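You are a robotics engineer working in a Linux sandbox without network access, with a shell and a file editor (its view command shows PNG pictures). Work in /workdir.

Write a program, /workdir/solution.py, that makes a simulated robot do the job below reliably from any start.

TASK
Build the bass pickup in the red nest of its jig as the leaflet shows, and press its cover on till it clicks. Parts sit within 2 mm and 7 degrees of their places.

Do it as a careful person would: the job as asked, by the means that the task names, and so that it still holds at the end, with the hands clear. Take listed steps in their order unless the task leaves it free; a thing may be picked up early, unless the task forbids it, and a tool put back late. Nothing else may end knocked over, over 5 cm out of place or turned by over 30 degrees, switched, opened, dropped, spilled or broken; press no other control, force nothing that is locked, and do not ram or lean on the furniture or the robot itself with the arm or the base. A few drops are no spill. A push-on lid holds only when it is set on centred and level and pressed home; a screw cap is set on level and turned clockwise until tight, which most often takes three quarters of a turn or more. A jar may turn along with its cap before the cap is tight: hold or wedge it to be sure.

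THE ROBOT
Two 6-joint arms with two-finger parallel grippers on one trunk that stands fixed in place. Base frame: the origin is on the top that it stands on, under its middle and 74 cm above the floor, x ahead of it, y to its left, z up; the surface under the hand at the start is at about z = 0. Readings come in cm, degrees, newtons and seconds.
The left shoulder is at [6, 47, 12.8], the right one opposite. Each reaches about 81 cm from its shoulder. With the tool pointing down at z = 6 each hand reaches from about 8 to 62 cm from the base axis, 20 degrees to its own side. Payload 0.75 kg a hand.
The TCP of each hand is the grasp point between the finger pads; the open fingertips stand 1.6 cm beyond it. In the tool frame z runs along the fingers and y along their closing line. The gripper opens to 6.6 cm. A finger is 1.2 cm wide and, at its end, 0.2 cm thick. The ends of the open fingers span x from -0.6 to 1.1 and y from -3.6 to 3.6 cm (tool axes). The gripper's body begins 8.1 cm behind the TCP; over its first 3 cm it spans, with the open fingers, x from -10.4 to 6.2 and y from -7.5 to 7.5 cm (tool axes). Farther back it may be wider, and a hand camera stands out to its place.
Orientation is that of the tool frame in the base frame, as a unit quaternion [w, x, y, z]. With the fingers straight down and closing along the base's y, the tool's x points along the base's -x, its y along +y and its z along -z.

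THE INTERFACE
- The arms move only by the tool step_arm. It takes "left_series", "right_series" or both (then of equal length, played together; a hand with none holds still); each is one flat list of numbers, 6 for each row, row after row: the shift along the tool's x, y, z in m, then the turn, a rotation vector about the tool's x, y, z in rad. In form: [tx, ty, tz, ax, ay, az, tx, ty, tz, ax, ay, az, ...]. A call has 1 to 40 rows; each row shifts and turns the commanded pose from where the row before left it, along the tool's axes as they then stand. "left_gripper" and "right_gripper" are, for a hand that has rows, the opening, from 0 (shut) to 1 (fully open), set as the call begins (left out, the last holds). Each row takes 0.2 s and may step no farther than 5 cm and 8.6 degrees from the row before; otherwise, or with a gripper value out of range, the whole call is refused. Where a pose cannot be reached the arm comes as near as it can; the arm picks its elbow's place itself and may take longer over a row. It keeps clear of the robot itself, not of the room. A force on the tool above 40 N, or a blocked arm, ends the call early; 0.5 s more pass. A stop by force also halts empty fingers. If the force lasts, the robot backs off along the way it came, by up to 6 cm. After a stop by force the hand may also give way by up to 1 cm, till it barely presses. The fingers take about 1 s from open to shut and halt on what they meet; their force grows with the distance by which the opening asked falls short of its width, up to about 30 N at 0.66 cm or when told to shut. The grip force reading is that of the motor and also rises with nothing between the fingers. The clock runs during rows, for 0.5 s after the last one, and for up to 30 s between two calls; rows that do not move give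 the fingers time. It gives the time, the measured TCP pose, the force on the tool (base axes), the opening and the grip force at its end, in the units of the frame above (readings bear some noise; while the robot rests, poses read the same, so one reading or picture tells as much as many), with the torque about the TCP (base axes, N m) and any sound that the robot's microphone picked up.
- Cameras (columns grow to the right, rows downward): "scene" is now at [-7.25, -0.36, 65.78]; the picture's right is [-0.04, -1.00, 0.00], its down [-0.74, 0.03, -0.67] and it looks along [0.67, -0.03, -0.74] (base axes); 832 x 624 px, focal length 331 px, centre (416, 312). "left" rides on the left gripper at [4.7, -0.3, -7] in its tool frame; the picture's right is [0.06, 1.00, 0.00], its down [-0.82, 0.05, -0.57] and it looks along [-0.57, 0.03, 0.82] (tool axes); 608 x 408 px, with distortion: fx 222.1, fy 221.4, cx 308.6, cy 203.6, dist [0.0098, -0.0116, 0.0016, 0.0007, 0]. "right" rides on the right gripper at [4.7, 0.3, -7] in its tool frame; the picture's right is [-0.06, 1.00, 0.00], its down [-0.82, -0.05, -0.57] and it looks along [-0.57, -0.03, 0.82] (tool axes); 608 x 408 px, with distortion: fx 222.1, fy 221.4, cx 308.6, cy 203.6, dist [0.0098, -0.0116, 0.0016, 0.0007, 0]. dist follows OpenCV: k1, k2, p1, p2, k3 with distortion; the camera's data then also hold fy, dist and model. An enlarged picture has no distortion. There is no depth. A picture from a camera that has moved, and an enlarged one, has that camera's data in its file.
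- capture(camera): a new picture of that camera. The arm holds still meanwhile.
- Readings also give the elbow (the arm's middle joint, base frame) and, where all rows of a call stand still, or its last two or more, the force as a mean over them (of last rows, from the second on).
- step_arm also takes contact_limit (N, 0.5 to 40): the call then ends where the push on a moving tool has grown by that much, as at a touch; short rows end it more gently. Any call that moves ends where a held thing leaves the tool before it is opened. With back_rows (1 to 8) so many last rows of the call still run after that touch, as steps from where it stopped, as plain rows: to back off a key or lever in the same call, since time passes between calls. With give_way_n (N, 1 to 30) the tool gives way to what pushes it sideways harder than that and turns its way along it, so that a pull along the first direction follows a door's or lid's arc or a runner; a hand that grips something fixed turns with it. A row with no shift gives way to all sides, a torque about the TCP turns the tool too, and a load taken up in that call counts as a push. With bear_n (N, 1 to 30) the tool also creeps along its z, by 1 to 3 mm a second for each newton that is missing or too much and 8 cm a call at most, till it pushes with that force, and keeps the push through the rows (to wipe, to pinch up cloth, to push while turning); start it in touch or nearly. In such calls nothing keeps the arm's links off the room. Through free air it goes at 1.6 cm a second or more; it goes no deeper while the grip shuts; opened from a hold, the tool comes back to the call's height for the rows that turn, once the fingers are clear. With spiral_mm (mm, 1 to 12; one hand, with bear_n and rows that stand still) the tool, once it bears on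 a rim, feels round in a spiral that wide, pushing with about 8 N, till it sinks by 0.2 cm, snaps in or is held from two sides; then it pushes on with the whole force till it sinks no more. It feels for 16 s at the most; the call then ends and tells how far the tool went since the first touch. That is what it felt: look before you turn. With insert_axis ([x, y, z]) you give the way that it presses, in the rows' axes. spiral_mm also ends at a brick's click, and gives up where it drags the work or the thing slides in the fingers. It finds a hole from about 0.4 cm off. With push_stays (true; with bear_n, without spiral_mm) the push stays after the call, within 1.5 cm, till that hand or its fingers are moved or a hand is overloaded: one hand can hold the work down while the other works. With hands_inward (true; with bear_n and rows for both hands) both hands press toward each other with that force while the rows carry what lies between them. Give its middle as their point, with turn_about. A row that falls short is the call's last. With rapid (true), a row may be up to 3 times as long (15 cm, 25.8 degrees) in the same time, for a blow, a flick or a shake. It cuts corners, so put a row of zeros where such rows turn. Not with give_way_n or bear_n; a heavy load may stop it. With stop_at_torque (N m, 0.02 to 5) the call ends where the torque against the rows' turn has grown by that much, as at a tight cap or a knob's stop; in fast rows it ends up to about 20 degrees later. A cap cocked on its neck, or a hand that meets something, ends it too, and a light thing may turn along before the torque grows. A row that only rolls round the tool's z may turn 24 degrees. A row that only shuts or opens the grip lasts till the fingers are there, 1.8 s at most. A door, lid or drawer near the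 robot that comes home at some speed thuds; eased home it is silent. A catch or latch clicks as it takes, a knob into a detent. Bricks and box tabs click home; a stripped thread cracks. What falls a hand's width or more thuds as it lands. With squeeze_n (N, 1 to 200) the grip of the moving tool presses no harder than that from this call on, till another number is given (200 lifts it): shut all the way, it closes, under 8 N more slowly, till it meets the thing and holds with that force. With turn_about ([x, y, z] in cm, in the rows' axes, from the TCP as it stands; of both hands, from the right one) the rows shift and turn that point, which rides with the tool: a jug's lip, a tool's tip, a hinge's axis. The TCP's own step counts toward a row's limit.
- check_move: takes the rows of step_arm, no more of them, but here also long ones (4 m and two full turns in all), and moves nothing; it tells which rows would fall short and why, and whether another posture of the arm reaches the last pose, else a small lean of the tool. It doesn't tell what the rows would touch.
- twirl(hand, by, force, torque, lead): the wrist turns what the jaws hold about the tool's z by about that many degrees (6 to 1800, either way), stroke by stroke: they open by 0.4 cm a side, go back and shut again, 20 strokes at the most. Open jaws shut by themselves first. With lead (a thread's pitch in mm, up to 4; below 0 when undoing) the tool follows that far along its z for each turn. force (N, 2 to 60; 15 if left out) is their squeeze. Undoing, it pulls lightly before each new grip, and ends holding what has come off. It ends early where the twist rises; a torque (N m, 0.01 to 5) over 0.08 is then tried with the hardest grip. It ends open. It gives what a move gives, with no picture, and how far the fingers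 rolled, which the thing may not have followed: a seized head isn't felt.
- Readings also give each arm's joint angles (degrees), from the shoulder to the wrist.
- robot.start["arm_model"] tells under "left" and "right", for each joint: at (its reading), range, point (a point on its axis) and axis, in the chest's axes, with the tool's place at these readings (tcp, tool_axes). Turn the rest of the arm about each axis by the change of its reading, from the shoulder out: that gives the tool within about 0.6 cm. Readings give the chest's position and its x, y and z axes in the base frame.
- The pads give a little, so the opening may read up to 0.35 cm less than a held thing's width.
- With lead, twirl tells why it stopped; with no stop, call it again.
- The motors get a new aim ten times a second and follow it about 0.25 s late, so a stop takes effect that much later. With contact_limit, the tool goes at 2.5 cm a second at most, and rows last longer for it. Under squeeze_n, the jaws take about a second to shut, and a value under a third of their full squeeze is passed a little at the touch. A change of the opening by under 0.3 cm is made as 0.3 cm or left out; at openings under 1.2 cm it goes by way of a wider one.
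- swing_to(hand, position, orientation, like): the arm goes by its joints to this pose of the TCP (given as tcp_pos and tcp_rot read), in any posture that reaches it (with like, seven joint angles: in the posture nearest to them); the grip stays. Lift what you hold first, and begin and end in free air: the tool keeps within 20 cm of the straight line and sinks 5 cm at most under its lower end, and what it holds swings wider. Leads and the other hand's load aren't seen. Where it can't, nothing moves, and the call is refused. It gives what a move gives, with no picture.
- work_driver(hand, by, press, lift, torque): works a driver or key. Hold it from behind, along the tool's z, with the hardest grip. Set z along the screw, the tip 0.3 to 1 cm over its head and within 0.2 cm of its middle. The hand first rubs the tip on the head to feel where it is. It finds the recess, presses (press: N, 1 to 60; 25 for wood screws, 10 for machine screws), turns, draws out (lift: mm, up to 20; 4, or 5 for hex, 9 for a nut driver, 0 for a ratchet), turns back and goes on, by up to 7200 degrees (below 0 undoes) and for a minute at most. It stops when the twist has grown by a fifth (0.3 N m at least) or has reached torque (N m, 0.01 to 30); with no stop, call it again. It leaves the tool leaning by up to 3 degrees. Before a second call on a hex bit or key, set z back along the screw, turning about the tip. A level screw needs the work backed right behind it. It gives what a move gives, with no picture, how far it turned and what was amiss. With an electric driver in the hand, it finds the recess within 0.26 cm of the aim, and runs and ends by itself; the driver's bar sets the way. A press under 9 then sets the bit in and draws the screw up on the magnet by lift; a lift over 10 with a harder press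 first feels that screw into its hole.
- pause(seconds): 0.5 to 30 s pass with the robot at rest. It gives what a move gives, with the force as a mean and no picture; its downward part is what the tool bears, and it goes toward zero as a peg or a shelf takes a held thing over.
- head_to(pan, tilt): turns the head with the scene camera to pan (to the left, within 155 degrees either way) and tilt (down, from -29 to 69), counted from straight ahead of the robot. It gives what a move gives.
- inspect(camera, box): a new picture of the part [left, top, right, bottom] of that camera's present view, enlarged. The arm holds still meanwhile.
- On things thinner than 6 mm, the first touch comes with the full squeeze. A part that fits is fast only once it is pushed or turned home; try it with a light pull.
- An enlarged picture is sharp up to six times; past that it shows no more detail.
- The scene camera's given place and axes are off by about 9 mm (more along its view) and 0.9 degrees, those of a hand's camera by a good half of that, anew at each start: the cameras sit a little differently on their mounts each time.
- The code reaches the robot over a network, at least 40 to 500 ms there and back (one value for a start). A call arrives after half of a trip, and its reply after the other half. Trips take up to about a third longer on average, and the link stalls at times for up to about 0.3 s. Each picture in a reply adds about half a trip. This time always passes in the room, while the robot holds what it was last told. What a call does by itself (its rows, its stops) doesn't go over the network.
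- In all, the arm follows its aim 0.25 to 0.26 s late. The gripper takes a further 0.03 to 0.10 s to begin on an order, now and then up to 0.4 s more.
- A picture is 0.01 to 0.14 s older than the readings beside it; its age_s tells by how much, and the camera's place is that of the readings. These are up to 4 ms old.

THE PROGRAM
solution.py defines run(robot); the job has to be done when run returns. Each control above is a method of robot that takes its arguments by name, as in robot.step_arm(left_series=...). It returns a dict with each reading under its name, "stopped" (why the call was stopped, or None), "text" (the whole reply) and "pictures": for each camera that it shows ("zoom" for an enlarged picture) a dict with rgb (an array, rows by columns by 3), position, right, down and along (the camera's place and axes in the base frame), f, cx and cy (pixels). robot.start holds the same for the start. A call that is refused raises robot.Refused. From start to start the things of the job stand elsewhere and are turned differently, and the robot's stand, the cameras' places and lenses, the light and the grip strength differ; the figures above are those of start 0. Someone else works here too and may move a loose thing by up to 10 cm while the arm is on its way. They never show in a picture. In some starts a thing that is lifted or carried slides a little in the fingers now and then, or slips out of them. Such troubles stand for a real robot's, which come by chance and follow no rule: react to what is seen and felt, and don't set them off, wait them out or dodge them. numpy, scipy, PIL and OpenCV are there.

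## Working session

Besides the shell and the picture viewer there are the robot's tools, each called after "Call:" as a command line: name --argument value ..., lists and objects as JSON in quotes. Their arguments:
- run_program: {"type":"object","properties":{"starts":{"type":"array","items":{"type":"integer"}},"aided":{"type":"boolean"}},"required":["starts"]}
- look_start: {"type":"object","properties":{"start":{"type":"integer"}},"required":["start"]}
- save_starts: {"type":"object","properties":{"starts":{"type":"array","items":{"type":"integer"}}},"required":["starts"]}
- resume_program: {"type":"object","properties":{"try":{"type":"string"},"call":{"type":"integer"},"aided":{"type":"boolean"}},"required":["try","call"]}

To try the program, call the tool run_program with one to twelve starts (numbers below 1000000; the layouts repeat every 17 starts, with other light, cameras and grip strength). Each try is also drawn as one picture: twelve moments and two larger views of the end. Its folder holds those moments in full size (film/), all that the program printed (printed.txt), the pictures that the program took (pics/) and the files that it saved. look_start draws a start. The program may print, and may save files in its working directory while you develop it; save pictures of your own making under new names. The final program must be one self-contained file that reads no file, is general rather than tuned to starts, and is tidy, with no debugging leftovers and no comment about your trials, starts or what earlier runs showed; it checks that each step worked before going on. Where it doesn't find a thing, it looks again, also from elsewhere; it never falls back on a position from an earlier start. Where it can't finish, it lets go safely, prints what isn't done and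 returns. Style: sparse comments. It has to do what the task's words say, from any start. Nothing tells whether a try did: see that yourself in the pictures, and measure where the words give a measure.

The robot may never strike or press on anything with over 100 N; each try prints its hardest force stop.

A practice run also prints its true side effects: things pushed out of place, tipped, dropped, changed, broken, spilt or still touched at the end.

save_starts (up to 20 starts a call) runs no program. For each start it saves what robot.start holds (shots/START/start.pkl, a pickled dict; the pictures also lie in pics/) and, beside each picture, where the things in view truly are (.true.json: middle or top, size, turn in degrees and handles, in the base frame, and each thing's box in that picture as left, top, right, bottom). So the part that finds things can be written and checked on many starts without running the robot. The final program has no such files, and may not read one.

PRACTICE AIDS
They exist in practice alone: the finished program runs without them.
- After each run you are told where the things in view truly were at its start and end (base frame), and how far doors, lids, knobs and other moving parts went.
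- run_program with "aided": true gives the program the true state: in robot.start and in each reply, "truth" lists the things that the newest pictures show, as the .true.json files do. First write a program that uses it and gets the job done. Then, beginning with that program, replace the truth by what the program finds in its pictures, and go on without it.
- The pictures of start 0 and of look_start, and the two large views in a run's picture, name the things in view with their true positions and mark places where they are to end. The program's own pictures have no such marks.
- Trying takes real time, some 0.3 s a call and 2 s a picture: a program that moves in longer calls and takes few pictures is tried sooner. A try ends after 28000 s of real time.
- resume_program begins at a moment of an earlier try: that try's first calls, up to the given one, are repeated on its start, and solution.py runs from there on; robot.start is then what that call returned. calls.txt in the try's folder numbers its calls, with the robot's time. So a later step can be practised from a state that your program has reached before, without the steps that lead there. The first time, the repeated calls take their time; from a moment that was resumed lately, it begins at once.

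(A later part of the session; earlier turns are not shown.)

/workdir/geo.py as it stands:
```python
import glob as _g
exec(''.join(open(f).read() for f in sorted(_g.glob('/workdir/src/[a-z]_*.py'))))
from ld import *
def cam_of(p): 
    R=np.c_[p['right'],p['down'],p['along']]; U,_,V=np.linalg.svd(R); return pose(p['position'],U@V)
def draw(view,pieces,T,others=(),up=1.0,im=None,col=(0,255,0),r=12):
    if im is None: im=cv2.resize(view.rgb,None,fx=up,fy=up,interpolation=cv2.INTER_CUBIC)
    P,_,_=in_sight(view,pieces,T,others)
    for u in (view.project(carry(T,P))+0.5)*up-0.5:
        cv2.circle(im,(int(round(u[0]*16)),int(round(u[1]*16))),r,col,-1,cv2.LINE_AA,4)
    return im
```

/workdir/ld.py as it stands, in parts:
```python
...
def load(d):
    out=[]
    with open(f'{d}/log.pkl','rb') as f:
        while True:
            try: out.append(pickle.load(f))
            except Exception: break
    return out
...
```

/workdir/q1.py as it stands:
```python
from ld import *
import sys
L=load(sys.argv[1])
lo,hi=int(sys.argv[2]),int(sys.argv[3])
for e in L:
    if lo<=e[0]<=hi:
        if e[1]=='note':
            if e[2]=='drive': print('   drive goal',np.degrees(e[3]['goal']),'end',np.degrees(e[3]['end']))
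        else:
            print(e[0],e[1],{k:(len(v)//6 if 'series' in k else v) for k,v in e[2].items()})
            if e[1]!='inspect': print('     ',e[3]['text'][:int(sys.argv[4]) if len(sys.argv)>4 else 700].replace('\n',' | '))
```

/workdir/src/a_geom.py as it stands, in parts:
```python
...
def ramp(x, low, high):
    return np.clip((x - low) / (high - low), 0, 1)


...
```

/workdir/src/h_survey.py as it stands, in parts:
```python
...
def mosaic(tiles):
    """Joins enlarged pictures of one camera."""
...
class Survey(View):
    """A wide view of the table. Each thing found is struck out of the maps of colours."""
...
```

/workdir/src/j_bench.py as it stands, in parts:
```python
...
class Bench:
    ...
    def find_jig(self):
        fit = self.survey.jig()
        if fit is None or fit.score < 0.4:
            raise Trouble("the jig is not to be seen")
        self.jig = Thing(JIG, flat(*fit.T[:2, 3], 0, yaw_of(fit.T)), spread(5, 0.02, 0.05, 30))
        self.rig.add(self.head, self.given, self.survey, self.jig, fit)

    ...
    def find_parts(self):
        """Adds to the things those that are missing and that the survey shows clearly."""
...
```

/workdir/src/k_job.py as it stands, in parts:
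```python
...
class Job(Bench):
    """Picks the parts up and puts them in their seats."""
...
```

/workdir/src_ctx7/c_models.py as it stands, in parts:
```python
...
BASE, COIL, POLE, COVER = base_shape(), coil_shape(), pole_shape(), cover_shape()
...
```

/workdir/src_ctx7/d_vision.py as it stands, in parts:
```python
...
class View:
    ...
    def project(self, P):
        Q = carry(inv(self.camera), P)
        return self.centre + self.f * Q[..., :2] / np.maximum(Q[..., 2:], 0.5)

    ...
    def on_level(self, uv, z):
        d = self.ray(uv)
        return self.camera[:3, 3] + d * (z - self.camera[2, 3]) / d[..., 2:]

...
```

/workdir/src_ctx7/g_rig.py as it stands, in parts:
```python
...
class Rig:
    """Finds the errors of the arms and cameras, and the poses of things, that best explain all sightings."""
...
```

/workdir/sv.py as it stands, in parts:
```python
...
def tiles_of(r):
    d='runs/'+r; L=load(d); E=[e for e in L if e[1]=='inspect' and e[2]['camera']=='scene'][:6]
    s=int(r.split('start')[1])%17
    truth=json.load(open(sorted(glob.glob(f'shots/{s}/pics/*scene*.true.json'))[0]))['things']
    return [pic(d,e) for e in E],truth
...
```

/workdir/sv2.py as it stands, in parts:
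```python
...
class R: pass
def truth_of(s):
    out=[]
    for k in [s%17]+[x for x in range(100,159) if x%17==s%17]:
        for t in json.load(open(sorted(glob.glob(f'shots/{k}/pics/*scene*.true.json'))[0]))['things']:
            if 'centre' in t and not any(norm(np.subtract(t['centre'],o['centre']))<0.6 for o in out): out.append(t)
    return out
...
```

```bash
cd /workdir && sed -n 20,200p runs/027_start228/trace.txt | grep -v "travel\|  sink\|  trim" | cut -c1-250 | awk '/sight pole/{n++; if(n>3 && n<40) next} {print}' | head -70
```

```text
  46 found base plate 1 of 1 [16.2 21.9  0.   0.9]
  46 found cover 1 of 1 [43.9 -1.8 -0.   0.9]
  46 found coil 2 of 2 [42.4 22.6 -0.1  0.9] [39.3 33.2 -0.1  0.9]
  46 found rest 1 of 1 [24.8 29.5 -0.1  0.6]
  46 found magnet 1 of 1 [32.  30.8 -0.   0.9]
  46 found spacer 2 of 2 [ 16.9 -11.1  -0.1   0.9] [22.5  8.4 -0.   0.9]
  46 found pole piece 6 of 8 [46.6 11.5  0.   0.8] [ 43.1 -19.9   0.    0.7] [35.2 -3.6  0.   0.7] [ 48.9 -12.9   0.    0.7] [ 35.  -19.3  -0.    0.7] [20.9 15.5  0.   0.6]
  46 SUSPECT pole piece [ 58.42 -46.91   0.47] 1.57 inf TRUE lower cross brace [-22.57, 6.46, 0.33] tilt 0
  46 SUSPECT pole piece [ 61.38 -48.21   0.49] 1.57 inf TRUE lower cross brace [-25.53, 7.78, 0.31] tilt 0
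  46 SUSPECT pole piece [23.34 -0.55  1.89] 1.57 0.80 TRUE pole piece [-5.93, -3.3, -0.79] tilt 0
  48  sight pole piece 0.41 146 0.88 [ 1.05  1.35 -0.95 -3.36 -0.03 -0.16]
  48  sight pole piece 0.39 134 1.52 [ 2.1   1.11 -5.25 -4.03 -0.01 -0.09]
  48  sight pole piece 0.32 192 7.29 [ 9.85 -5.44 -1.16  0.11  1.05 -0.61]
  48 rummage pole piece [ 2.09 -5.92  0.59  0.63] [6.26 2.26 0.59 0.61] [6.26 2.24 0.61 0.61]
  48 SUSPECT pole piece [ 2.09 -5.92  0.59] 1.61 10.36 TRUE pole piece [15.33, 2.07, 0.56] tilt 0
  48 SUSPECT pole piece [6.26 2.26 0.59] 1.78 10.54 TRUE pole piece [10.57, 6.73, 0.72] tilt 0
  48 SUSPECT pole piece [6.85 0.74 0.64] 1.78 9.87 TRUE pole piece [11.56, -3.38, 0.67] tilt 0
  48 SUSPECT pole piece [ 33.78 -29.9    0.92] 1.33 0.72 TRUE long finger brace [-8.36, 3.3, -0.57] tilt 0
  50 SUSPECT pole piece [3.42 1.58 0.19] 1.50 11.39 TRUE pole piece [12.42, 6.37, 0.84] tilt 0
  50 SUSPECT pole piece [ 22.44 -30.11   0.34] 0.37 0.74 TRUE short finger brace [10.94, 3.23, -0.72] tilt 0
  58 SUSPECT pole piece [60.64 41.93  0.45] 1.59 inf TRUE wound coil [-21.22, -7.95, 0.16] tilt 0
  58 SUSPECT pole piece [17.04 -2.76 -0.01] 0.01 0.71 TRUE pole piece [0.36, -0.04, 0.06] tilt 0
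  61 SUSPECT pole piece [ 24.53 -10.52   1.38] 0.00 0.85 TRUE maple spacer [-7.33, -0.58, -1.93] tilt 0
  63 rummage pole piece
  68 SUSPECT pole piece [32.57 19.61  1.26] 1.57 0.73 TRUE wound coil [10.26, 3.84, -0.67] tilt 0
  71  sight pole piece 0.31 128 3.64 [ 1.94 10.95  5.95 -3.67  0.04  1.52]
  71  sight pole piece 0.13 151 13.15 [ 1.17 16.3  -0.04 -1.82  0.06 -3.93]
  71  sight pole piece 0.37 147 16.96 [10.3   9.6  -0.23 -2.52  0.01 23.86]
  71  sight pole piece 0.37 146 10.87 [ 6.26 10.48 -0.25 -2.39 -0.   -5.61]
  71  sight pole piece 0.28 59 22.32 [-14.54 -15.85   0.08   0.48   0.2  -25.91]
  71  sight pole piece 0.73 47 21.28 [-9.6  -3.43 -0.06  0.01 -3.91 24.62]
  71  sight pole piece 0.74 50 20.09 [-10.48  -8.52   0.     0.02  -3.89  -5.28]
  71  sight pole piece 0.33 140 20.13 [ -9.99 -13.66   0.02  -0.03  -0.93 -34.97]
  71 SUSPECT pole piece [37.86 18.14  1.29] 1.56 0.73 TRUE wound coil [5.93, 4.61, -0.7] tilt 0
  73  sight pole piece 0.23 152 3.71 [ 2.44 -5.77  0.57  0.34 -0.66 -9.63]
  73  sight pole piece 0.45 128 16.86 [  3.07 -13.7    6.55   2.52 -13.69 -19.33]
  73  sight pole piece 0.16 130 5.11 [-11.14  -1.04  -0.18  -0.51  -0.14  -5.7 ]
  73  sight pole piece 0.43 62 11.32 [-11.88  -7.52  -0.02   0.03   0.01 -23.96]
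  73  sight pole piece 0.23 107 5.17 [ 6.37 -1.95  0.2   0.02  0.06 22.25]
  73  sight pole piece 0.22 118 3.97 [ 1.07  2.93 -0.03 -0.05  0.21 22.55]
  73  sight pole piece 0.26 120 7.39 [  2.97 -11.94   0.23   0.07  -0.25 -14.79]
  73  sight pole piece 0.19 92 23.39 [-13.6   15.23  -0.08   0.     0.02  33.33]
  73  sight pole piece 0.24 104 9.09 [-8.18 13.15  0.03  0.25 -0.02  0.47]
  73 rummage pole piece [ 24.83 -29.71   0.74   0.63] [ 24.83 -29.71   0.77   0.63] [ 22.77 -31.08   0.91   0.47]
  73 SUSPECT pole piece [ 24.83 -29.71   0.74] 1.69 0.67 TRUE pole piece [11.51, 10.38, 0.49] tilt 0
  76  sight pole piece 0.35 159 16.28 [ -0.88 -23.82  -0.25   0.21   3.38  -3.32]
  76  sight pole piece 0.25 132 9.00 [-21.47  -6.26  -1.82   0.06   4.33  -4.53]
  76  sight pole piece 0.17 138 4.60 [-9.15 -5.37 -0.32  0.62  0.11 -0.04]
  76  sight pole piece 0.21 126 6.79 [ -7.13  -9.91  -0.25  -0.04  -0.03 -12.97]
  76  sight pole piece 0.22 168 9.11 [ -1.95 -12.2   -0.13  -0.05   0.15  21.66]
  76  sight pole piece 0.23 166 16.82 [ -0.66 -19.71   0.02   0.15  -0.96 -12.9 ]
  76  sight pole piece 0.20 178 3.39 [-1.07  8.72 -0.02 -0.07  0.05  7.84]
  76  sight pole piece 0.32 149 4.41 [-6.45 -7.96 -0.07 -0.03  0.01  8.21]
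  76  sight pole piece 0.31 149 5.43 [ -2.73  -7.36  -0.13  -0.11   0.01 -20.98]
  82 SUSPECT pole piece [30.93  6.31  1.25] 1.56 0.73 TRUE maple spacer [-8.3, 1.08, -0.76] tilt 0
  84  sight pole piece 0.39 130 9.23 [ 4.85 -8.06 -0.24  3.96 -0.54 14.47]
  84  sight pole piece 0.39 129 5.66 [ 4.93 -8.01 -0.48  4.32 -0.71 14.82]
  84  sight pole piece 0.16 193 2.11 [-7.13  2.37  0.12  0.08 -0.2   0.96]
  84  sight pole piece 0.20 127 8.68 [ 3.8  12.56  0.12 -0.1  -0.41 16.9 ]
  84  sight pole piece 0.40 136 7.19 [ 2.37 11.61 -0.05  0.02 -1.39  5.31]
  84  sight pole piece 0.40 133 8.11 [  3.32   6.27  -0.12   0.06  -1.52 -24.56]
  84  sight pole piece 0.25 156 7.02 [-3.72 -5.37  0.02  0.2   0.06 27.73]
  84  sight pole piece 0.57 145 18.04 [-6.76 -7.6  -0.44  4.01  0.03  5.95]
  84  sight pole piece 0.56 146 20.50 [ -1.39  -6.69  -0.52   4.11   0.09 -23.89]
  84 RELAY pole piece right 4.98 [30.6  7.6  1.2] [16.5 12. ] G [ 0.1  1.6 54.7  0. ] 1.95
  87  sight pole piece 0.58 148 1.54 [ 0.35  0.42  0.12  0.7  -0.1  -0.06]
  87  sight pole piece 0.59 148 0.07 [ 0.35  0.46 -0.26  0.9   0.01 -0.11]
  87  sight pole piece 0.24 107 4.41 [-9.95 -3.27  0.6   0.01  0.13 -0.  ]
  87  sight pole piece 0.26 108 5.64 [ -5.72  -4.12  -0.1    0.03  -0.45 -22.69]
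  87  sight pole piece 0.55 149 26.53 [-5.21  2.05 -0.06  4.64 -0.   31.36]
```

View /workdir/runs/027_start228/film.png

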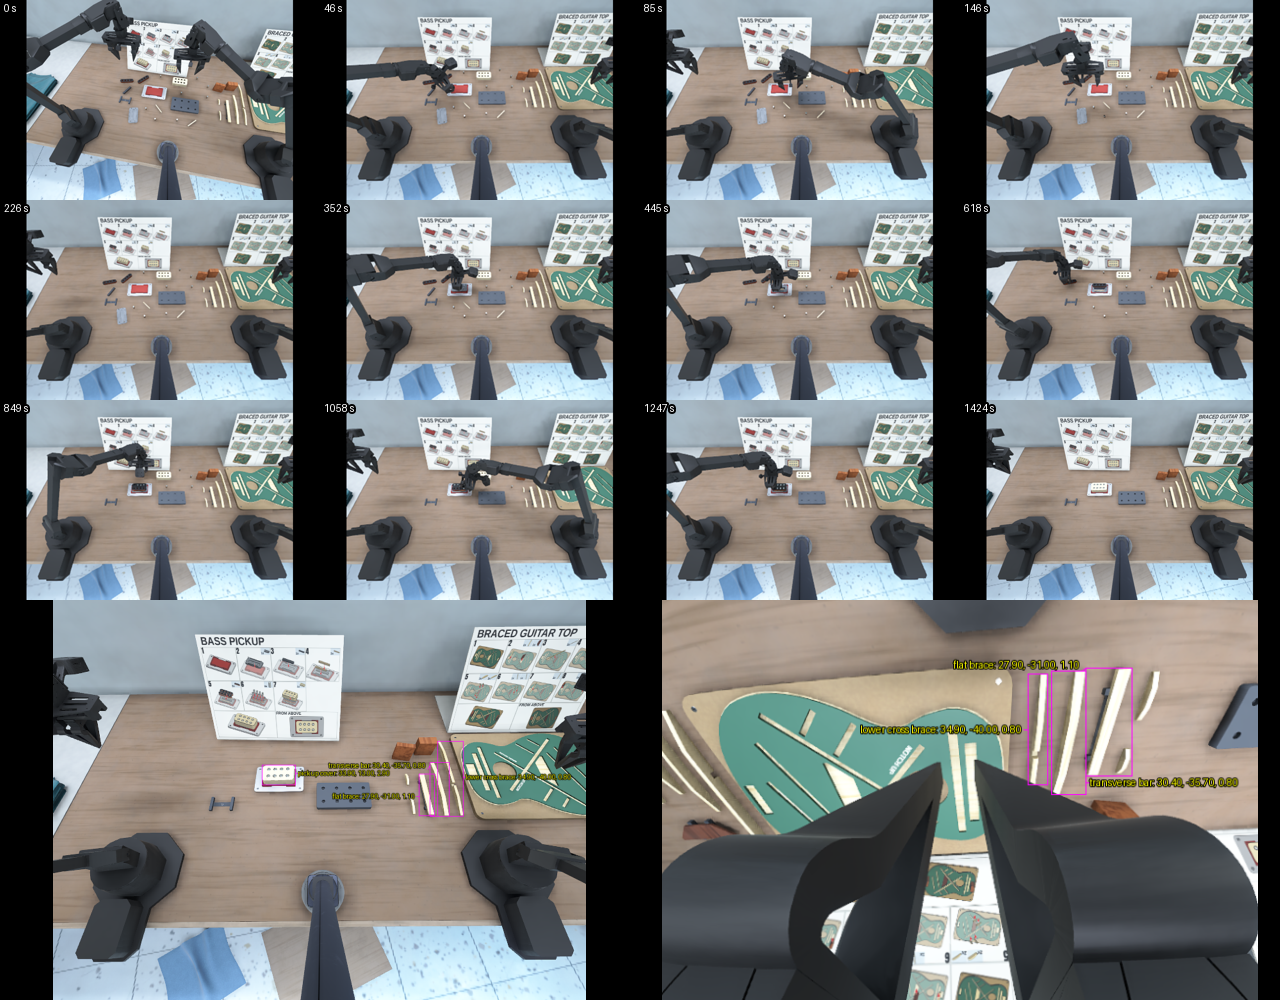

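```bash
cd /workdir && cat src/h_survey.py; cat sv2.py | head -60
```

```text
# ---------------------------------------------------------------- the survey of the table

TABLE_X, TABLE_Y = (-3.0, 66.0), (-48.0, 54.0)
LEAFLET_LEAN, CLUTTER_HEIGHT = 20 * DEG, 7.2
# Other pale sticks lie about, so a spacer has to match well.
SURE_SPACER = 0.72
ON_SIDE, ON_FLANK = about_y(90 * DEG), rot([90 * DEG, 0, 0])


def lies(shape, spot, view):
    """The poses in which a shape may lie at a level spot, the upright one first."""
    x, y, _ = carry(inv(spot), view.camera[:3, 3])
    fallen = {SPACER: [ON_FLANK], MAGNET: [ON_FLANK], COIL: [ON_FLANK],
              POLE: [about_z(np.arctan2(y, x) + turn * DEG) @ ON_SIDE for turn in range(-75, 90, 30)]}
    return [spot @ pose(UP * (np.abs(R) @ shape.size)[2] / 2 - R[:, 2] * shape.size[2] / 2, R)
            for R in [np.eye(3), *fallen.get(shape, [])]]


def mosaic(tiles):
    """Joins enlarged pictures of one camera."""
    f = np.mean([t["f"] for t in tiles])
    low = np.min([np.array([-t["cx"], -t["cy"]]) * f / t["f"] for t in tiles], 0)
    high = np.max([(np.array(t["rgb"].shape[1::-1]) - [t["cx"], t["cy"]]) * f / t["f"] for t in tiles], 0)
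    size = tuple((high - low).astype(int))
    total = np.zeros((*size[::-1], 4), np.float32)
    for t in tiles:
        k = f / t["f"]
        place = np.c_[k * np.eye(2), (k - 1) / 2 - low - k * np.array([t["cx"], t["cy"]])]
        rows, columns = (np.minimum(np.arange(n), np.arange(n)[::-1]) for n in t["rgb"].shape[:2])
        layer = np.dstack([t["rgb"], np.ones(t["rgb"].shape[:2])]) * np.minimum.outer(rows, columns)[..., None]
        total += cv2.warpAffine(layer.astype(np.float32), place, size)
    return {"rgb": (total[..., :3] / np.maximum(total[..., 3:], 1e-3)).astype(np.uint8), "f": f,
            "cx": -low[0], "cy": -low[1]}


def disc(radius):
    return cv2.getStructuringElement(cv2.MORPH_ELLIPSE, (2 * int(radius) + 1,) * 2)


def peaks(score, least, apart, most):
    score = score.copy()
    for _ in range(most):
        cell = np.unravel_index(score.argmax(), score.shape)
        if score[cell] < least:
            return
        yield cell, score[cell]
        cv2.circle(score, (int(cell[1]), int(cell[0])), int(apart), -1, -1)


class Survey(View):
    """A wide view of the table. Each thing found is struck out of the maps of colours."""

    def __init__(self, picture, camera, hulls=()):
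        super().__init__(picture, camera)
        self.free = ~self.blot(hulls, 8)
        self.scale = self.f / norm(camera[:3, 3] - self.on_level(self.size / 2, 0))
        light = np.log(self.light - 32)
        warmth, level = light[..., 0] - light[..., 2], light.mean(2)
        middle = self.on_table((8, 48), (-30, 40))
        warmth -= np.median(warmth[middle])
        level -= np.median(level[middle])
        wood = ((np.abs(warmth) < 0.15) & (np.abs(level) < 0.3) & self.free).astype(np.float32)
        window = (int(14 * self.scale),) * 2
        warmth, level = (m - cv2.blur(m * wood, window) / (cv2.blur(wood, window) + 0.02) for m in (warmth, level))
        self.level = level
        self.grey = ramp(-warmth, 0.1, 0.22)
        headroom = np.log(263) - light.mean(2) + level
        self.pale = ramp(level / np.clip(headroom, 0.1, 0.5), 0.36, 0.72)
        self.red = (warmth > 0.4) & (light[..., 1] - light[..., 2] < 0.45 * (light[..., 0] - light[..., 1]))
        self.marked = (np.abs(warmth) > 0.2) | (self.pale > 0.83)
        self.open = np.ones(self.free.shape, bool)
        self.leaflets = []

    def ground(self, z=0.0):
        """The point of a level plane that each pixel looks at."""
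        return self.on_level(np.stack(np.meshgrid(*(np.arange(n, dtype=np.float32) for n in self.size)), -1), z)

    def on_table(self, xs, ys):
        """The pixels that show a rectangle of the table."""
        x, y, _ = np.moveaxis(P := self.ground(), -1, 0)
        ahead = (P - self.camera[:3, 3]) @ self.camera[:3, 2] > 0
        return (x > xs[0]) & (x < xs[1]) & (y > ys[0]) & (y < ys[1]) & ahead & self.free

    def find_leaflets(self):
        """Notes the feet of the leaflets, which hide the back of the table: first and last y, slope and offset."""
        cell, eye = 0.2, self.camera[:3, 3]
        rows = int((min(self.on_level([self.size[0] / 2, 30], 0)[0], TABLE_X[1]) - TABLE_X[0]) / cell)
        back, rear = self.from_above(self.marked, 0, cell)[rows - 1:rows - 110:-1], TABLE_X[0] + rows * cell
        hidden = back[:20].mean(0) > 0.5
        x = rear - (np.cumsum(back - 0.3, 0).argmax(0)[hidden] + 1.5) * cell
        y = np.arange(*TABLE_Y, cell)[hidden]
        for run in np.split(np.arange(len(y)), np.flatnonzero(np.diff(y) > 10) + 1):
            if len(run) > 15:
                slope, offset = siegelslopes(x[run], y[run])
                start = eye[0] - eye[2] * np.tan(LEAFLET_LEAN)
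                share = (offset - start) / (rear - 10 * cell - start)
                self.leaflets.append((*(eye[1] + share * (y[run[[0, -1]]] - eye[1])), slope, offset))

    def in_leaflet(self, P, margin=0.7):
        x, y, inside = P[..., 0] - P[..., 2] * np.tan(LEAFLET_LEAN), P[..., 1], np.zeros(P.shape[:-1], bool)
        for first, last, slope, offset in self.leaflets:
            inside |= (x + margin > offset + slope * y) & (y > first - 0.5 - margin) & (y < last + 0.5 + margin)
        return inside

    def strike(self, shape, T):
        hulls = [carry(T, P) for P in shape.hull()]
        self.open = self.open & ~self.blot(hulls, 2)
        self.marked = self.marked & ~self.blot(hulls, int(0.5 * self.scale))

    def strike_big(self, in_leaflet):
        """Strikes out the leaflets, the robot, and what reaches in from the sides."""
        P = self.ground()
        paper = np.any([in_leaflet(self.ground(z), 0.3 + z / 4) for z in (0, 4, 8, 12)], 0)
        self.marked &= ~paper
        self.open &= self.on_table(TABLE_X, TABLE_Y) & ~paper & (np.linalg.norm(P, axis=2) > 6)
        rim = (P[..., 1] < TABLE_Y[0] + 1) | (P[..., 1] > TABLE_Y[1] - 1)
        solid = cv2.morphologyEx(((self.grey > 0.5) & self.open).astype(np.uint8), cv2.MORPH_OPEN, disc(self.scale))
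        for contour in cv2.findContours(solid, cv2.RETR_EXTERNAL, cv2.CHAIN_APPROX_SIMPLE)[0]:
            region = cv2.fillConvexPoly(np.zeros_like(solid), cv2.convexHull(contour), 1)
            if rim[region > 0].any():
                self.open &= cv2.dilate(region, disc(4)) == 0

    def strike_long(self):
        """Strikes out pale wood that is too long to be a spacer."""
        pale = cv2.morphologyEx(((self.pale > 0.5) & self.open).astype(np.uint8), cv2.MORPH_OPEN, disc(2))
        for contour in cv2.findContours(pale, cv2.RETR_EXTERNAL, cv2.CHAIN_APPROX_SIMPLE)[0]:
            sides = cv2.minAreaRect(self.on_level(contour[:, 0], 1.0)[:, :2].astype(np.float32))[1]
            if max(sides) > 13:
                region = cv2.drawContours(np.zeros_like(pale), [contour], 0, 1, -1)
                self.open &= cv2.dilate(region, disc(0.3 * self.scale)) == 0

    def from_above(self, image, z, cell):
        x, y = np.meshgrid(np.arange(*TABLE_X, cell), np.arange(*TABLE_Y, cell), indexing="ij")
        uv = self.project(np.dstack([x, y, np.full(x.shape, z)]))
        return self.sample((image * self.open).astype(np.float32), uv) * self.shows(uv)

    def patches(self, shape, colour, most):
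        """Level poses at which a patch of the colour has the shape's plan."""
        cell = float(np.clip(shape.size[1] / 8, 0.125, 0.3))
        above = self.from_above(colour, 0.75 * shape.solids[0][1], cell)
        axis = np.arange(-(count := int(norm(shape.size[:2]) / 2 / cell) + 6), count + 1) * cell
        grid = np.stack(np.meshgrid(axis, axis, indexing="ij"), -1)
        yaws, scores = np.arange(0, np.pi, 5 * DEG), []
        for yaw in yaws:
            d = np.min([outline.distance(grid @ about_z(yaw)[:2, :2]) for outline, _ in shape.solids], 0)
            inside, ring = d < 0, (d > 0.2) & (d < 0.8)
            scores.append(cv2.filter2D(above, -1, inside / inside.sum() - ring / ring.sum()))
        best = np.argmax(scores, 0)
        return [(flat(TABLE_X[0] + i * cell, TABLE_Y[0] + j * cell, 0, yaws[best[i, j]]), score)
                for (i, j), score in peaks(np.max(scores, 0), 0.3, 0.4 * shape.size[0] / cell, most)]

    def jig(self):
        fits = [locate(self, [(JIG, HERE)], guess, spread(0.6, 1.0, 1.0, 3)) for guess, _ in self.patches(NEST, self.red, 3)]
        return max(fits, key=lambda fit: fit.score, default=None)

    def parts(self, shape, count, others, least):
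        """The best matches of a shape, count at the most."""
        found = []
        if shape is SPACER:
            self.strike_long()
        for guess, colour in self.patches(shape, self.pale if shape in (COVER, SPACER) else self.grey, 4 * count):
            if sum(rank > 1.1 for rank, _ in found) >= count and colour < 0.6:
                break
            near = neighbours(others, guess, shape.size[0] / 2 + 2)
            fits = [locate(self, [(shape, HERE)], T, spread(0.3, 0.2, 0.5, 3), near, 3) for T in lies(shape, guess, self)]
            fit = max(fits, key=lambda fit: fit.merit + 0.06 * (fit is fits[0]))
            if fit.score < 0.72 and colour > 0.6:
                leaning = locate(self, [(shape, HERE)], lifted(guess, 0.4), spread(0.4, 0.3, 6, 4), near, 3)
                fit = leaning if leaning.merit > fit.merit + 0.08 else fit
            if fit.score > least + (SURE_SPACER - 0.5) * (shape is SPACER):
                found.append((fit.score + 0.5 * colour, fit))
        fits = [fit for rank, fit in sorted(found, key=lambda item: -item[0])[:count] if rank > least + 0.4]
        for fit in fits:
            self.strike(shape, fit.T)
        return fits

    def known_edges(self, others):
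        mask = np.zeros(self.free.shape, np.uint8)
        for k, (shape, T) in enumerate(others):
            i = visible(self, shape, T, neighbours(others[:k] + others[k + 1:], T, 7))
            for u, v in self.project(carry(T, shape.P[i])).astype(int).tolist():
                cv2.circle(mask, (u, v), int(0.17 * self.scale), 1, -1)
        return mask > 0

    def rummage(self, shape, others, allowed):
        """The best matches of a shape, lying anyhow, with the edges that the other things do not account for."""
        view = copy.copy(self)
        view.free, view.grains = self.on_table(TABLE_X, TABLE_Y) & ~self.known_edges(others), {}
        strength = ramp(np.linalg.norm(view.grain(1), axis=2), 0.25, 0.7)
        strength = cv2.GaussianBlur(strength, (0, 0), max(0.2 * shape.size[0], 0.5) * self.scale)
        pixels = [cell[::-1] for cell, _ in peaks(strength, 0.02, (0.25 * shape.size[0] + 1) * self.scale, 40)]
        found = []
        for uv in [uv for uv in pixels if allowed(self.on_level(uv, 1.0))][:7]:
            near = neighbours(others, pose(self.on_level(uv, 1.0)), shape.size[0] / 2 + 3)
            for yaw in [0] if shape is POLE else np.arange(9) * np.pi / 9:
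                for T in lies(shape, flat(*self.on_level(uv, 1.0)[:2], 0, yaw), self):
                    for _ in range(2):
                        T = lifted(T, sunk_in(shape, T, near))
                        T[:3, 3] += self.on_level(uv, middle_of(shape, T)[2]) - middle_of(shape, T)
                    fit = locate(view, [(shape, HERE)], T, spread(0.4 + 0.09 * shape.size[0], 0.5, 8, 9), near, 2)
                    if fit.score > 0.45 and fit.count > 0.55 * len(visible(self, shape, fit.T)) and sunk_in(shape, fit.T, near) < 0.3:
                        found.append((fit.score - shine_through(self, shape, fit.T, near) / 2, fit))
        trace("rummage", shape.name, *[np.r_[fit.T[:3, 3], e].round(2) for e, fit in sorted(found, key=lambda item: -item[0])[:3]])  #DEV
        return [fit for evidence, fit in sorted(found, key=lambda item: -item[0]) if evidence > 0.48]

    def matches(self, shape, count, others, least):
        return self.poles(count, others, least) if shape is POLE else self.parts(shape, count, others, least)

    def suspects(self, shape, others, allowed):
        """Fits of all that may be a lost part, the likelier first."""
        yield from copy.copy(self).matches(shape, 3, others, 0.41)
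        yield from self.rummage(shape, others, allowed)

    def pole_spots(self, others):
        """Specks of grey on the wood, and edges on the jig or the rack that are not theirs: pixel, floor, strength."""
        specks = cv2.GaussianBlur(self.from_above(self.grey * ramp(self.level, -0.7, -0.4), 1.5, 0.125), (0, 0), 2.4)
        specks -= 2 * cv2.GaussianBlur(specks, (0, 0), 10)
        for (i, j), strength in peaks(specks, 0.2, 9, 16):
            yield self.project([TABLE_X[0] + i * 0.125, TABLE_Y[0] + j * 0.125, 1.5]), 0.0, strength
        for shape, T in others:
            if shape in (JIG, RACK):
                strange = self.blot([carry(T, shape.hull()[0])]) & ~self.known_edges(neighbours(others, T, 9))
                energy = cv2.GaussianBlur(np.linalg.norm(self.grain(1), axis=2) * strange, (0, 0), 0.5 * self.scale)
                for (v, u), strength in peaks(energy, 0.17, 1.5 * self.scale, 4):
                    yield np.array([u, v]), shape.solids[0][1], min(strength + 0.1, 0.45)

    def poles(self, count, others, least):
        found = []
        for uv, floor, strength in self.pole_spots(others):
            x, y, _ = self.on_level(uv, floor + (1.2 if floor else POLE_HEIGHT))
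            near = neighbours(others, flat(x, y), 3)
            guesses = [flat(x, y, floor)]
            if not floor and any(shape is JIG for shape, _ in near):
                guesses.append(flat(*self.on_level(uv, PLATE_TOP + POLE_HEIGHT)[:2], PLATE_TOP))
            fits = [locate(self, [(POLE, HERE)], T, spread(0.45 if floor else 0.2, 0.06, 1, 1), near, 2) for T in guesses]
            if max(fit.score for fit in fits) < 0.62:
                guesses = lies(POLE, flat(*self.on_level(uv, floor + 0.8)[:2], floor), self)[1:]
                fits += [locate(self, [(POLE, HERE)], T, spread(0.3, 0.06, 1, 12), near, 3) for T in guesses]
            fits = [fit for fit in fits if supported(POLE, fit.T, near)]
            if fits:
                fit = max(fits, key=lambda fit: fit.merit - 0.06 * (lean_of(fit.T) > 1))
                found.append((fit.merit + 2 * strength, fit))
        kept = []
        for rank, fit in sorted(found, key=lambda item: -item[0]):
            apart = all(norm(middle_of(POLE, fit.T) - middle_of(POLE, other.T)) > 1.2 for other in kept)
            if rank > 0.2 + 2.4 * least and apart and len(kept) < count:
                kept.append(fit)
                self.strike(POLE, fit.T)
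        return kept

    def is_marked(self, P):
        u = np.clip(self.project(P), 0, self.size - 1).astype(int)
        return self.marked[u[:, 1], u[:, 0]]

    def crowded(self, P):
        """Which points may lie in the leaflets, or in things that have no model."""
        low = (P[:, 2] < CLUTTER_HEIGHT) & self.is_marked(P) & self.is_marked(P * [1, 1, 0])
        return low | self.in_leaflet(P)


def middle_of(shape, T):
    return carry(T, UP * shape.size[2] / 2)


def neighbours(placed, T, reach):
    return [(shape, U) for shape, U in placed if shape.distance(carry(inv(U), T[:3, 3])) < reach]


def foot_of(shape, T):
    return middle_of(shape, T) - UP * (np.abs(T[2, :3]) @ shape.size) / 2


def sunk_in(shape, T, others):
    """How deep the lower side of a thing at T lies in the table or in others; below zero if it is above them."""
    P = carry(T, np.vstack(shape.hull(0.4)))
    depths = [other.height_at(Q := carry(inv(U), P)) - Q[:, 2] for other, U in others]
    return np.percentile(np.max([-P[:, 2], *depths], 0), 85)


def supported(shape, T, others):
    """Whether a thing at T stands on the table or on one of the others, and in none of them."""
    middle, foot = middle_of(shape, T), foot_of(shape, T)
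    room = [other.distance(carry(inv(U), [middle, foot])) for other, U in others]
    return all(a > 0.2 and b > -0.25 for a, b in room) and min([foot[2]] + [b for _, b in room]) < 0.25

from sv import *
import os,pickle
geo.trace=lambda *a,level=1:None
geo.note=lambda *a,**k:None
geo.true_near=lambda p:''
class R: pass
def truth_of(s):
    out=[]
    for k in [s%17]+[x for x in range(100,159) if x%17==s%17]:
        for t in json.load(open(sorted(glob.glob(f'shots/{k}/pics/*scene*.true.json'))[0]))['things']:
            if 'centre' in t and not any(norm(np.subtract(t['centre'],o['centre']))<0.6 for o in out): out.append(t)
    return out
def job_of(r):
    s=int(r.split('start')[1]); rb=R(); rb.start=pickle.load(open(f'shots/{s%17}/start.pkl','rb')); job=Job(rb); job.rig=Rig([job.head,*job.arms])
    T,_=tiles_of(r); job.given=cam_of(T[0]); job.survey=Survey(mosaic(T),job.given); job.find_jig(); job.find_parts(); job.truth=truth_of(s)
    return job
ALL=[r for r in sorted(os.listdir('runs')) if r[:3] in ('025','021','020','017','016') or r in ('018_start9',)]
if __name__=='__main__':
  for r in [r for r in ALL if any(a in r for a in sys.argv[1:])] or ALL:
    job=job_of(r); S=job.survey; bad=[]
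    for t in job.loose():
        m=middle_of(t.shape,t.T); e=min([norm((x['centre']-m)[:2]) for x in job.truth if t.shape.name.split()[-1] in x['name']],default=99)
        if e>3.2: bad.append(f'{t.shape.name}{m.round(0)}')
    paper=[t.shape.name for t in job.things if S.in_leaflet(middle_of(t.shape,t.T)[None]).any()]
    lf=[x['centre'] for x in job.truth if x['name']=='leaflet']
    print(r,'lost',[(s.name,job.missing(s)) for s in (RACK,REST,*job.lost()) if job.missing(s)],'BAD' if bad else '',*bad,'PAPER' if paper else '',*paper,'NOLEAF' if lf and not S.in_leaflet(np.array([[lf[0][0]-2,lf[0][1]+d,6] for d in (-13,0,13)])).all() else '',flush=True)
    im=S.rgb.copy(); m=S.in_leaflet(S.ground(),0); im[m]=im[m]*0.7; im[~S.open,0]//=2; im[S.marked,2]=255
    for s,U in job.placed(): draw(S,[(s,HERE)],U,im=im,r=14)
    cv2.imwrite(f'v/sv_{r}.png',cv2.resize(im[:,:,::-1],None,fx=.6,fy=.6,interpolation=cv2.INTER_AREA))
    if lf: print('      ',np.round([(b-a,np.degrees(s),o+s*(a+b)/2-lf[0][0],(a+b)/2-lf[0][1]) for a,b,s,o in S.leaflets],1).tolist())
```

```bash
cd /workdir && cat > q9.py <<'E'
from sv2 import *
r=sys.argv[1]
s=int(r.split('start')[1]); rb=R(); rb.start=pickle.load(open(f'shots/{s%17}/start.pkl','rb')); job=Job(rb); job.rig=Rig([job.head,*job.arms])
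T,_=tiles_of(r); job.given=cam_of(T[0]); job.survey=Survey(mosaic(T),job.given); job.find_jig()
S=job.survey
orig=Survey.pole_spots
def spy(self,others):
    for uv,floor,st in orig(self,others):
        print('spot',self.on_level(uv,1.5).round(1),floor,round(float(st),2)); yield uv,floor,st
Survey.pole_spots=spy
job.find_parts()
print([(t.shape.name,t.T[:2,3].round(1)) for t in job.things if t.shape is POLE])
tr=[x for x in truth_of(s) if 'pole' in x['name']]
ims=[]
for x in tr:
    u,v=S.project(np.array(x['centre'])).astype(int)
    c=S.rgb[v-50:v+50,u-50:u+50]; g=(S.grey[v-50:v+50,u-50:u+50]*255).astype(np.uint8); l=(ramp(S.level,-0.7,-0.4)[v-50:v+50,u-50:u+50]*255).astype(np.uint8)
    print(np.round(x['centre'],1))
    ims.append(np.vstack([c,np.dstack([g]*3),np.dstack([l]*3)]))
cv2.imwrite('v/a.png',cv2.resize(np.hstack(ims)[:,:,::-1],None,fx=1.7,fy=1.7))
E
python3 q9.py 027_start228
```

```text
spot [47.5 11.4  1.5] 0.0 0.58
spot [36.  -3.7  1.5] 0.0 0.57
spot [ 49.7 -13.2   1.5] 0.0 0.56
spot [ 44.  -20.2   1.5] 0.0 0.55
spot [ 35.7 -19.6   1.5] 0.0 0.54
spot [21.7 15.5  1.5] 0.0 0.43
spot [ 60.2 -46.5   1.5] 0.0 0.42
spot [ 56.6 -46.5   1.5] 0.0 0.41
spot [ 21.2 -45.4   1.5] 0.0 0.4
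spot [50.4 35.   1.5] 0.0 0.38
spot [ 23.2 -29.7   1.5] 0.0 0.36
spot [ 55.5 -43.1   1.5] 0.0 0.35
spot [53.  35.8  1.5] 0.0 0.34
spot [ 59.  -46.5   1.5] 0.0 0.33
spot [58.1 38.1  1.5] 0.0 0.33
spot [ 44.  -46.5   1.5] 0.0 0.32
spot [23.1  0.3  1.5] 1.4 0.36
spot [23.1 -6.9  1.5] 1.4 0.34
spot [23.1 -2.8  1.5] 1.4 0.34
spot [ 23.1 -11.3   1.5] 1.4 0.33
[('pole piece', array([47.1, 11.2])), ('pole piece', array([ 43.6, -20.1])), ('pole piece', array([35.7, -3.8])), ('pole piece', array([ 49.4, -13.2])), ('pole piece', array([ 35.4, -19.5])), ('pole piece', array([21.5, 15.3]))]
[ 43.4 -20.    1.1]
[17.4 -2.8  1.1]
[15.8  9.   1.1]
[21.4 15.5  1.1]
[ 35.3 -19.4   1.1]
[35.5 -3.7  1.1]
[ 49.2 -13.1   1.1]
[47.  11.3  1.1]
```

View /workdir/v/a.png

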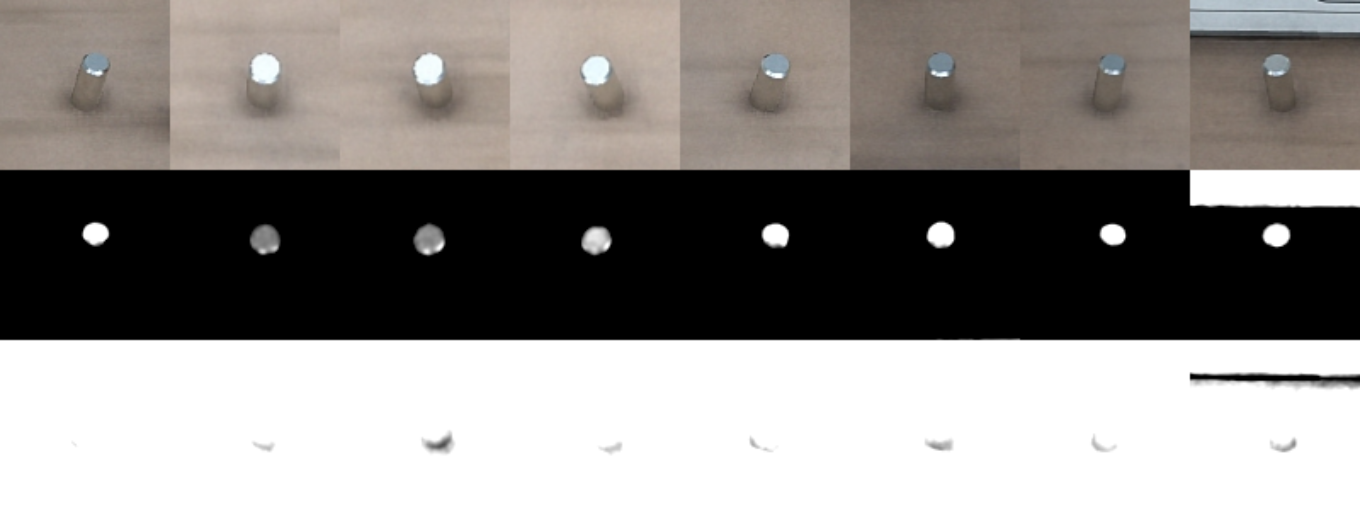

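```bash
cd /workdir && cat vf.py; grep -n "def shine_through" -A14 src/d_vision.py; python3 q1.py runs/027_start228 84 87 | head -30
```

```text
import sys
from geo import *
SH={x.name:x for x in list(globals().values()) if isinstance(x,Shape)}
d=sys.argv[1]; want=[int(a) for a in sys.argv[2:] if a.isdigit()]; L=load(d); ims=[]; im=None
for e in L:
    if e[1]=='inspect': last=e
    if e[1]=='note' and e[0] in want:
        if e[2]=='look':
            v=View(pic(d,last),e[3]['camera']); v.free=~v.blot([carry(e[3]['hand'],P) for P in finger_hulls(e[3]['width'])],4); im=cv2.resize(v.rgb,None,fx=1.3,fy=1.3,interpolation=cv2.INTER_CUBIC); ims.append(im); cv2.putText(im,str(e[0]),(5,20),0,.7,(255,255,0),2)
        if e[2]=='fit' and 'raw' not in sys.argv:
            v.camera=e[3]['camera']; draw(v,[(SH[e[3]['shape']],HERE)],e[3]['T'],[(SH[n],U) for n,U in e[3]['others']],1.3,im,(0,255,0) if e[3]['shape']!='jig' else (0,0,255))
show('a',ims,2)
221:def shine_through(view, shape, T, others):
222-    """The share of the edges that a thing at T would hide, and that show nevertheless."""
223-    shown, total = 0.0, 3.0
224-    for k, (other, U) in enumerate(others):
225-        i = visible(view, other, U, others[:k] + others[k + 1:])
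226-        i = i[shape.hides(carry(inv(T) @ U, other.P[i]), carry(inv(T), view.camera[:3, 3]))]
227-        if len(i):
228-            offset, distinct = nearest_edges(view, *edge_pixels(view, U, other.P[i], other.along[i]), 2)
229-            shown, total = shown + other.weight[i] @ (distinct * np.exp(-offset ** 2 / 2)), total + other.weight[i].sum()
230-    return shown / total
84 step_arm {'left_series': 22}
      time: 226.3 | left_tcp_pos: [28.55, 50.05, 23.52] | left_tcp_rot: [0.014, 0.007, 1.0, -0.005] | left_ft_force: [1.1, 0.0, 0.6] | left_ft_torque: [-0.07, 0.17, -0.01] | left_width: 6.59 | left_grasp_force: 0.0 | left_joint angles: [-8.3, -25.9, 0.0, 113.8, 0.7, 90.6, -9.1] | left_elbow: [-1.71, 45.9, 42.4] | right_tcp_pos: [22.37, -50.42, 23.91] | right_tcp_rot: [0.003, 0.015, 1.0, -0.011] | right_ft_force: [1.1, -0.1, -0.3] | right_ft_torque: [-0.05, 0.03, -0.03] | right_width: 6.55 | right_grasp_force: 0.1 | right_joint angles: [-10.5, -37.0, 0.0, 120.2, -1.1, 96.2, -9.0] | right_elbow: [-7.1, -44.6, 40.41] | left joints allow a turn about the tool's z of: [160.0, -180.0] | chest position: [0.02, 0.0, 12.79] | chest axes: [[1.0
   drive goal [  7.84 -14.25 102.25  -0.8   90.4    8.47] end [  8.32 -14.68 102.58  -0.71  90.59   9.07]
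85 step_arm {'right_series': 30, 'right_gripper': np.float64(0.29545454545454547)}
      time: 233.2 | left_tcp_pos: [28.57, 50.04, 23.53] | left_tcp_rot: [0.015, 0.007, 1.0, -0.004] | left_ft_force: [0.6, 1.3, 0.4] | left_ft_torque: [-0.02, 0.09, -0.02] | left_width: 6.59 | left_grasp_force: 0.1 | left_joint angles: [-8.2, -26.0, 0.0, 113.8, 0.7, 90.5, -9.1] | left_elbow: [-1.71, 45.9, 42.4] | right_tcp_pos: [30.82, 4.86, 8.01] | right_tcp_rot: [-0.239, 0.665, 0.666, 0.24] | right_ft_force: [-0.6, -1.2, -0.5] | right_ft_torque: [-0.03, 0.01, 0.0] | right_width: 1.87 | right_grasp_force: 0.1 | right_joint angles: [57.6, 28.0, 0.0, 87.9, 36.7, 34.7, 122.4] | right_elbow: [16.4, -30.7, 36.52] | right joints allow a turn about the tool's z of: [50.0, -290.0] | chest position: [0.02, 0.0, 12.79] | chest axes: [[1.0, 0.0
   drive goal [ 57.65  39.2   76.91  36.6   34.58 122.72] end [ 57.64  39.19  76.72  36.66  34.73 122.44]
86 inspect {'camera': 'right', 'box': [222, 128, 392, 242]}
87 step_arm {'right_series': 7}
      time: 236.4 | left_tcp_pos: [28.58, 50.03, 23.53] | left_tcp_rot: [0.015, 0.008, 1.0, -0.004] | left_ft_force: [1.1, 0.3, 0.5] | left_ft_torque: [-0.06, 0.11, 0.0] | left_width: 6.59 | left_grasp_force: 0.1 | left_joint angles: [-8.2, -26.0, 0.0, 113.8, 0.6, 90.5, -9.1] | left_elbow: [-1.71, 45.9, 42.4] | right_tcp_pos: [30.93, 4.79, 3.96] | right_tcp_rot: [-0.242, 0.664, 0.662, 0.248] | right_ft_force: [-1.7, -2.6, -0.1] | right_ft_torque: [0.07, -0.15, -0.06] | right_width: 1.87 | right_grasp_force: 0.1 | right_joint angles: [57.5, 31.5, 0.0, 91.0, 44.8, 29.0, 113.1] | right_elbow: [17.2, -29.5, 35.29] | right joints allow a turn about the tool's z of: [60.0, -290.0] | chest position: [0.02, 0.0, 12.79] | chest axes: [[1.0, 0.
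```

```bash
cd /workdir && python3 vf.py runs/027_start228 84 87 89 102 raw
```

```text
(no output)
```

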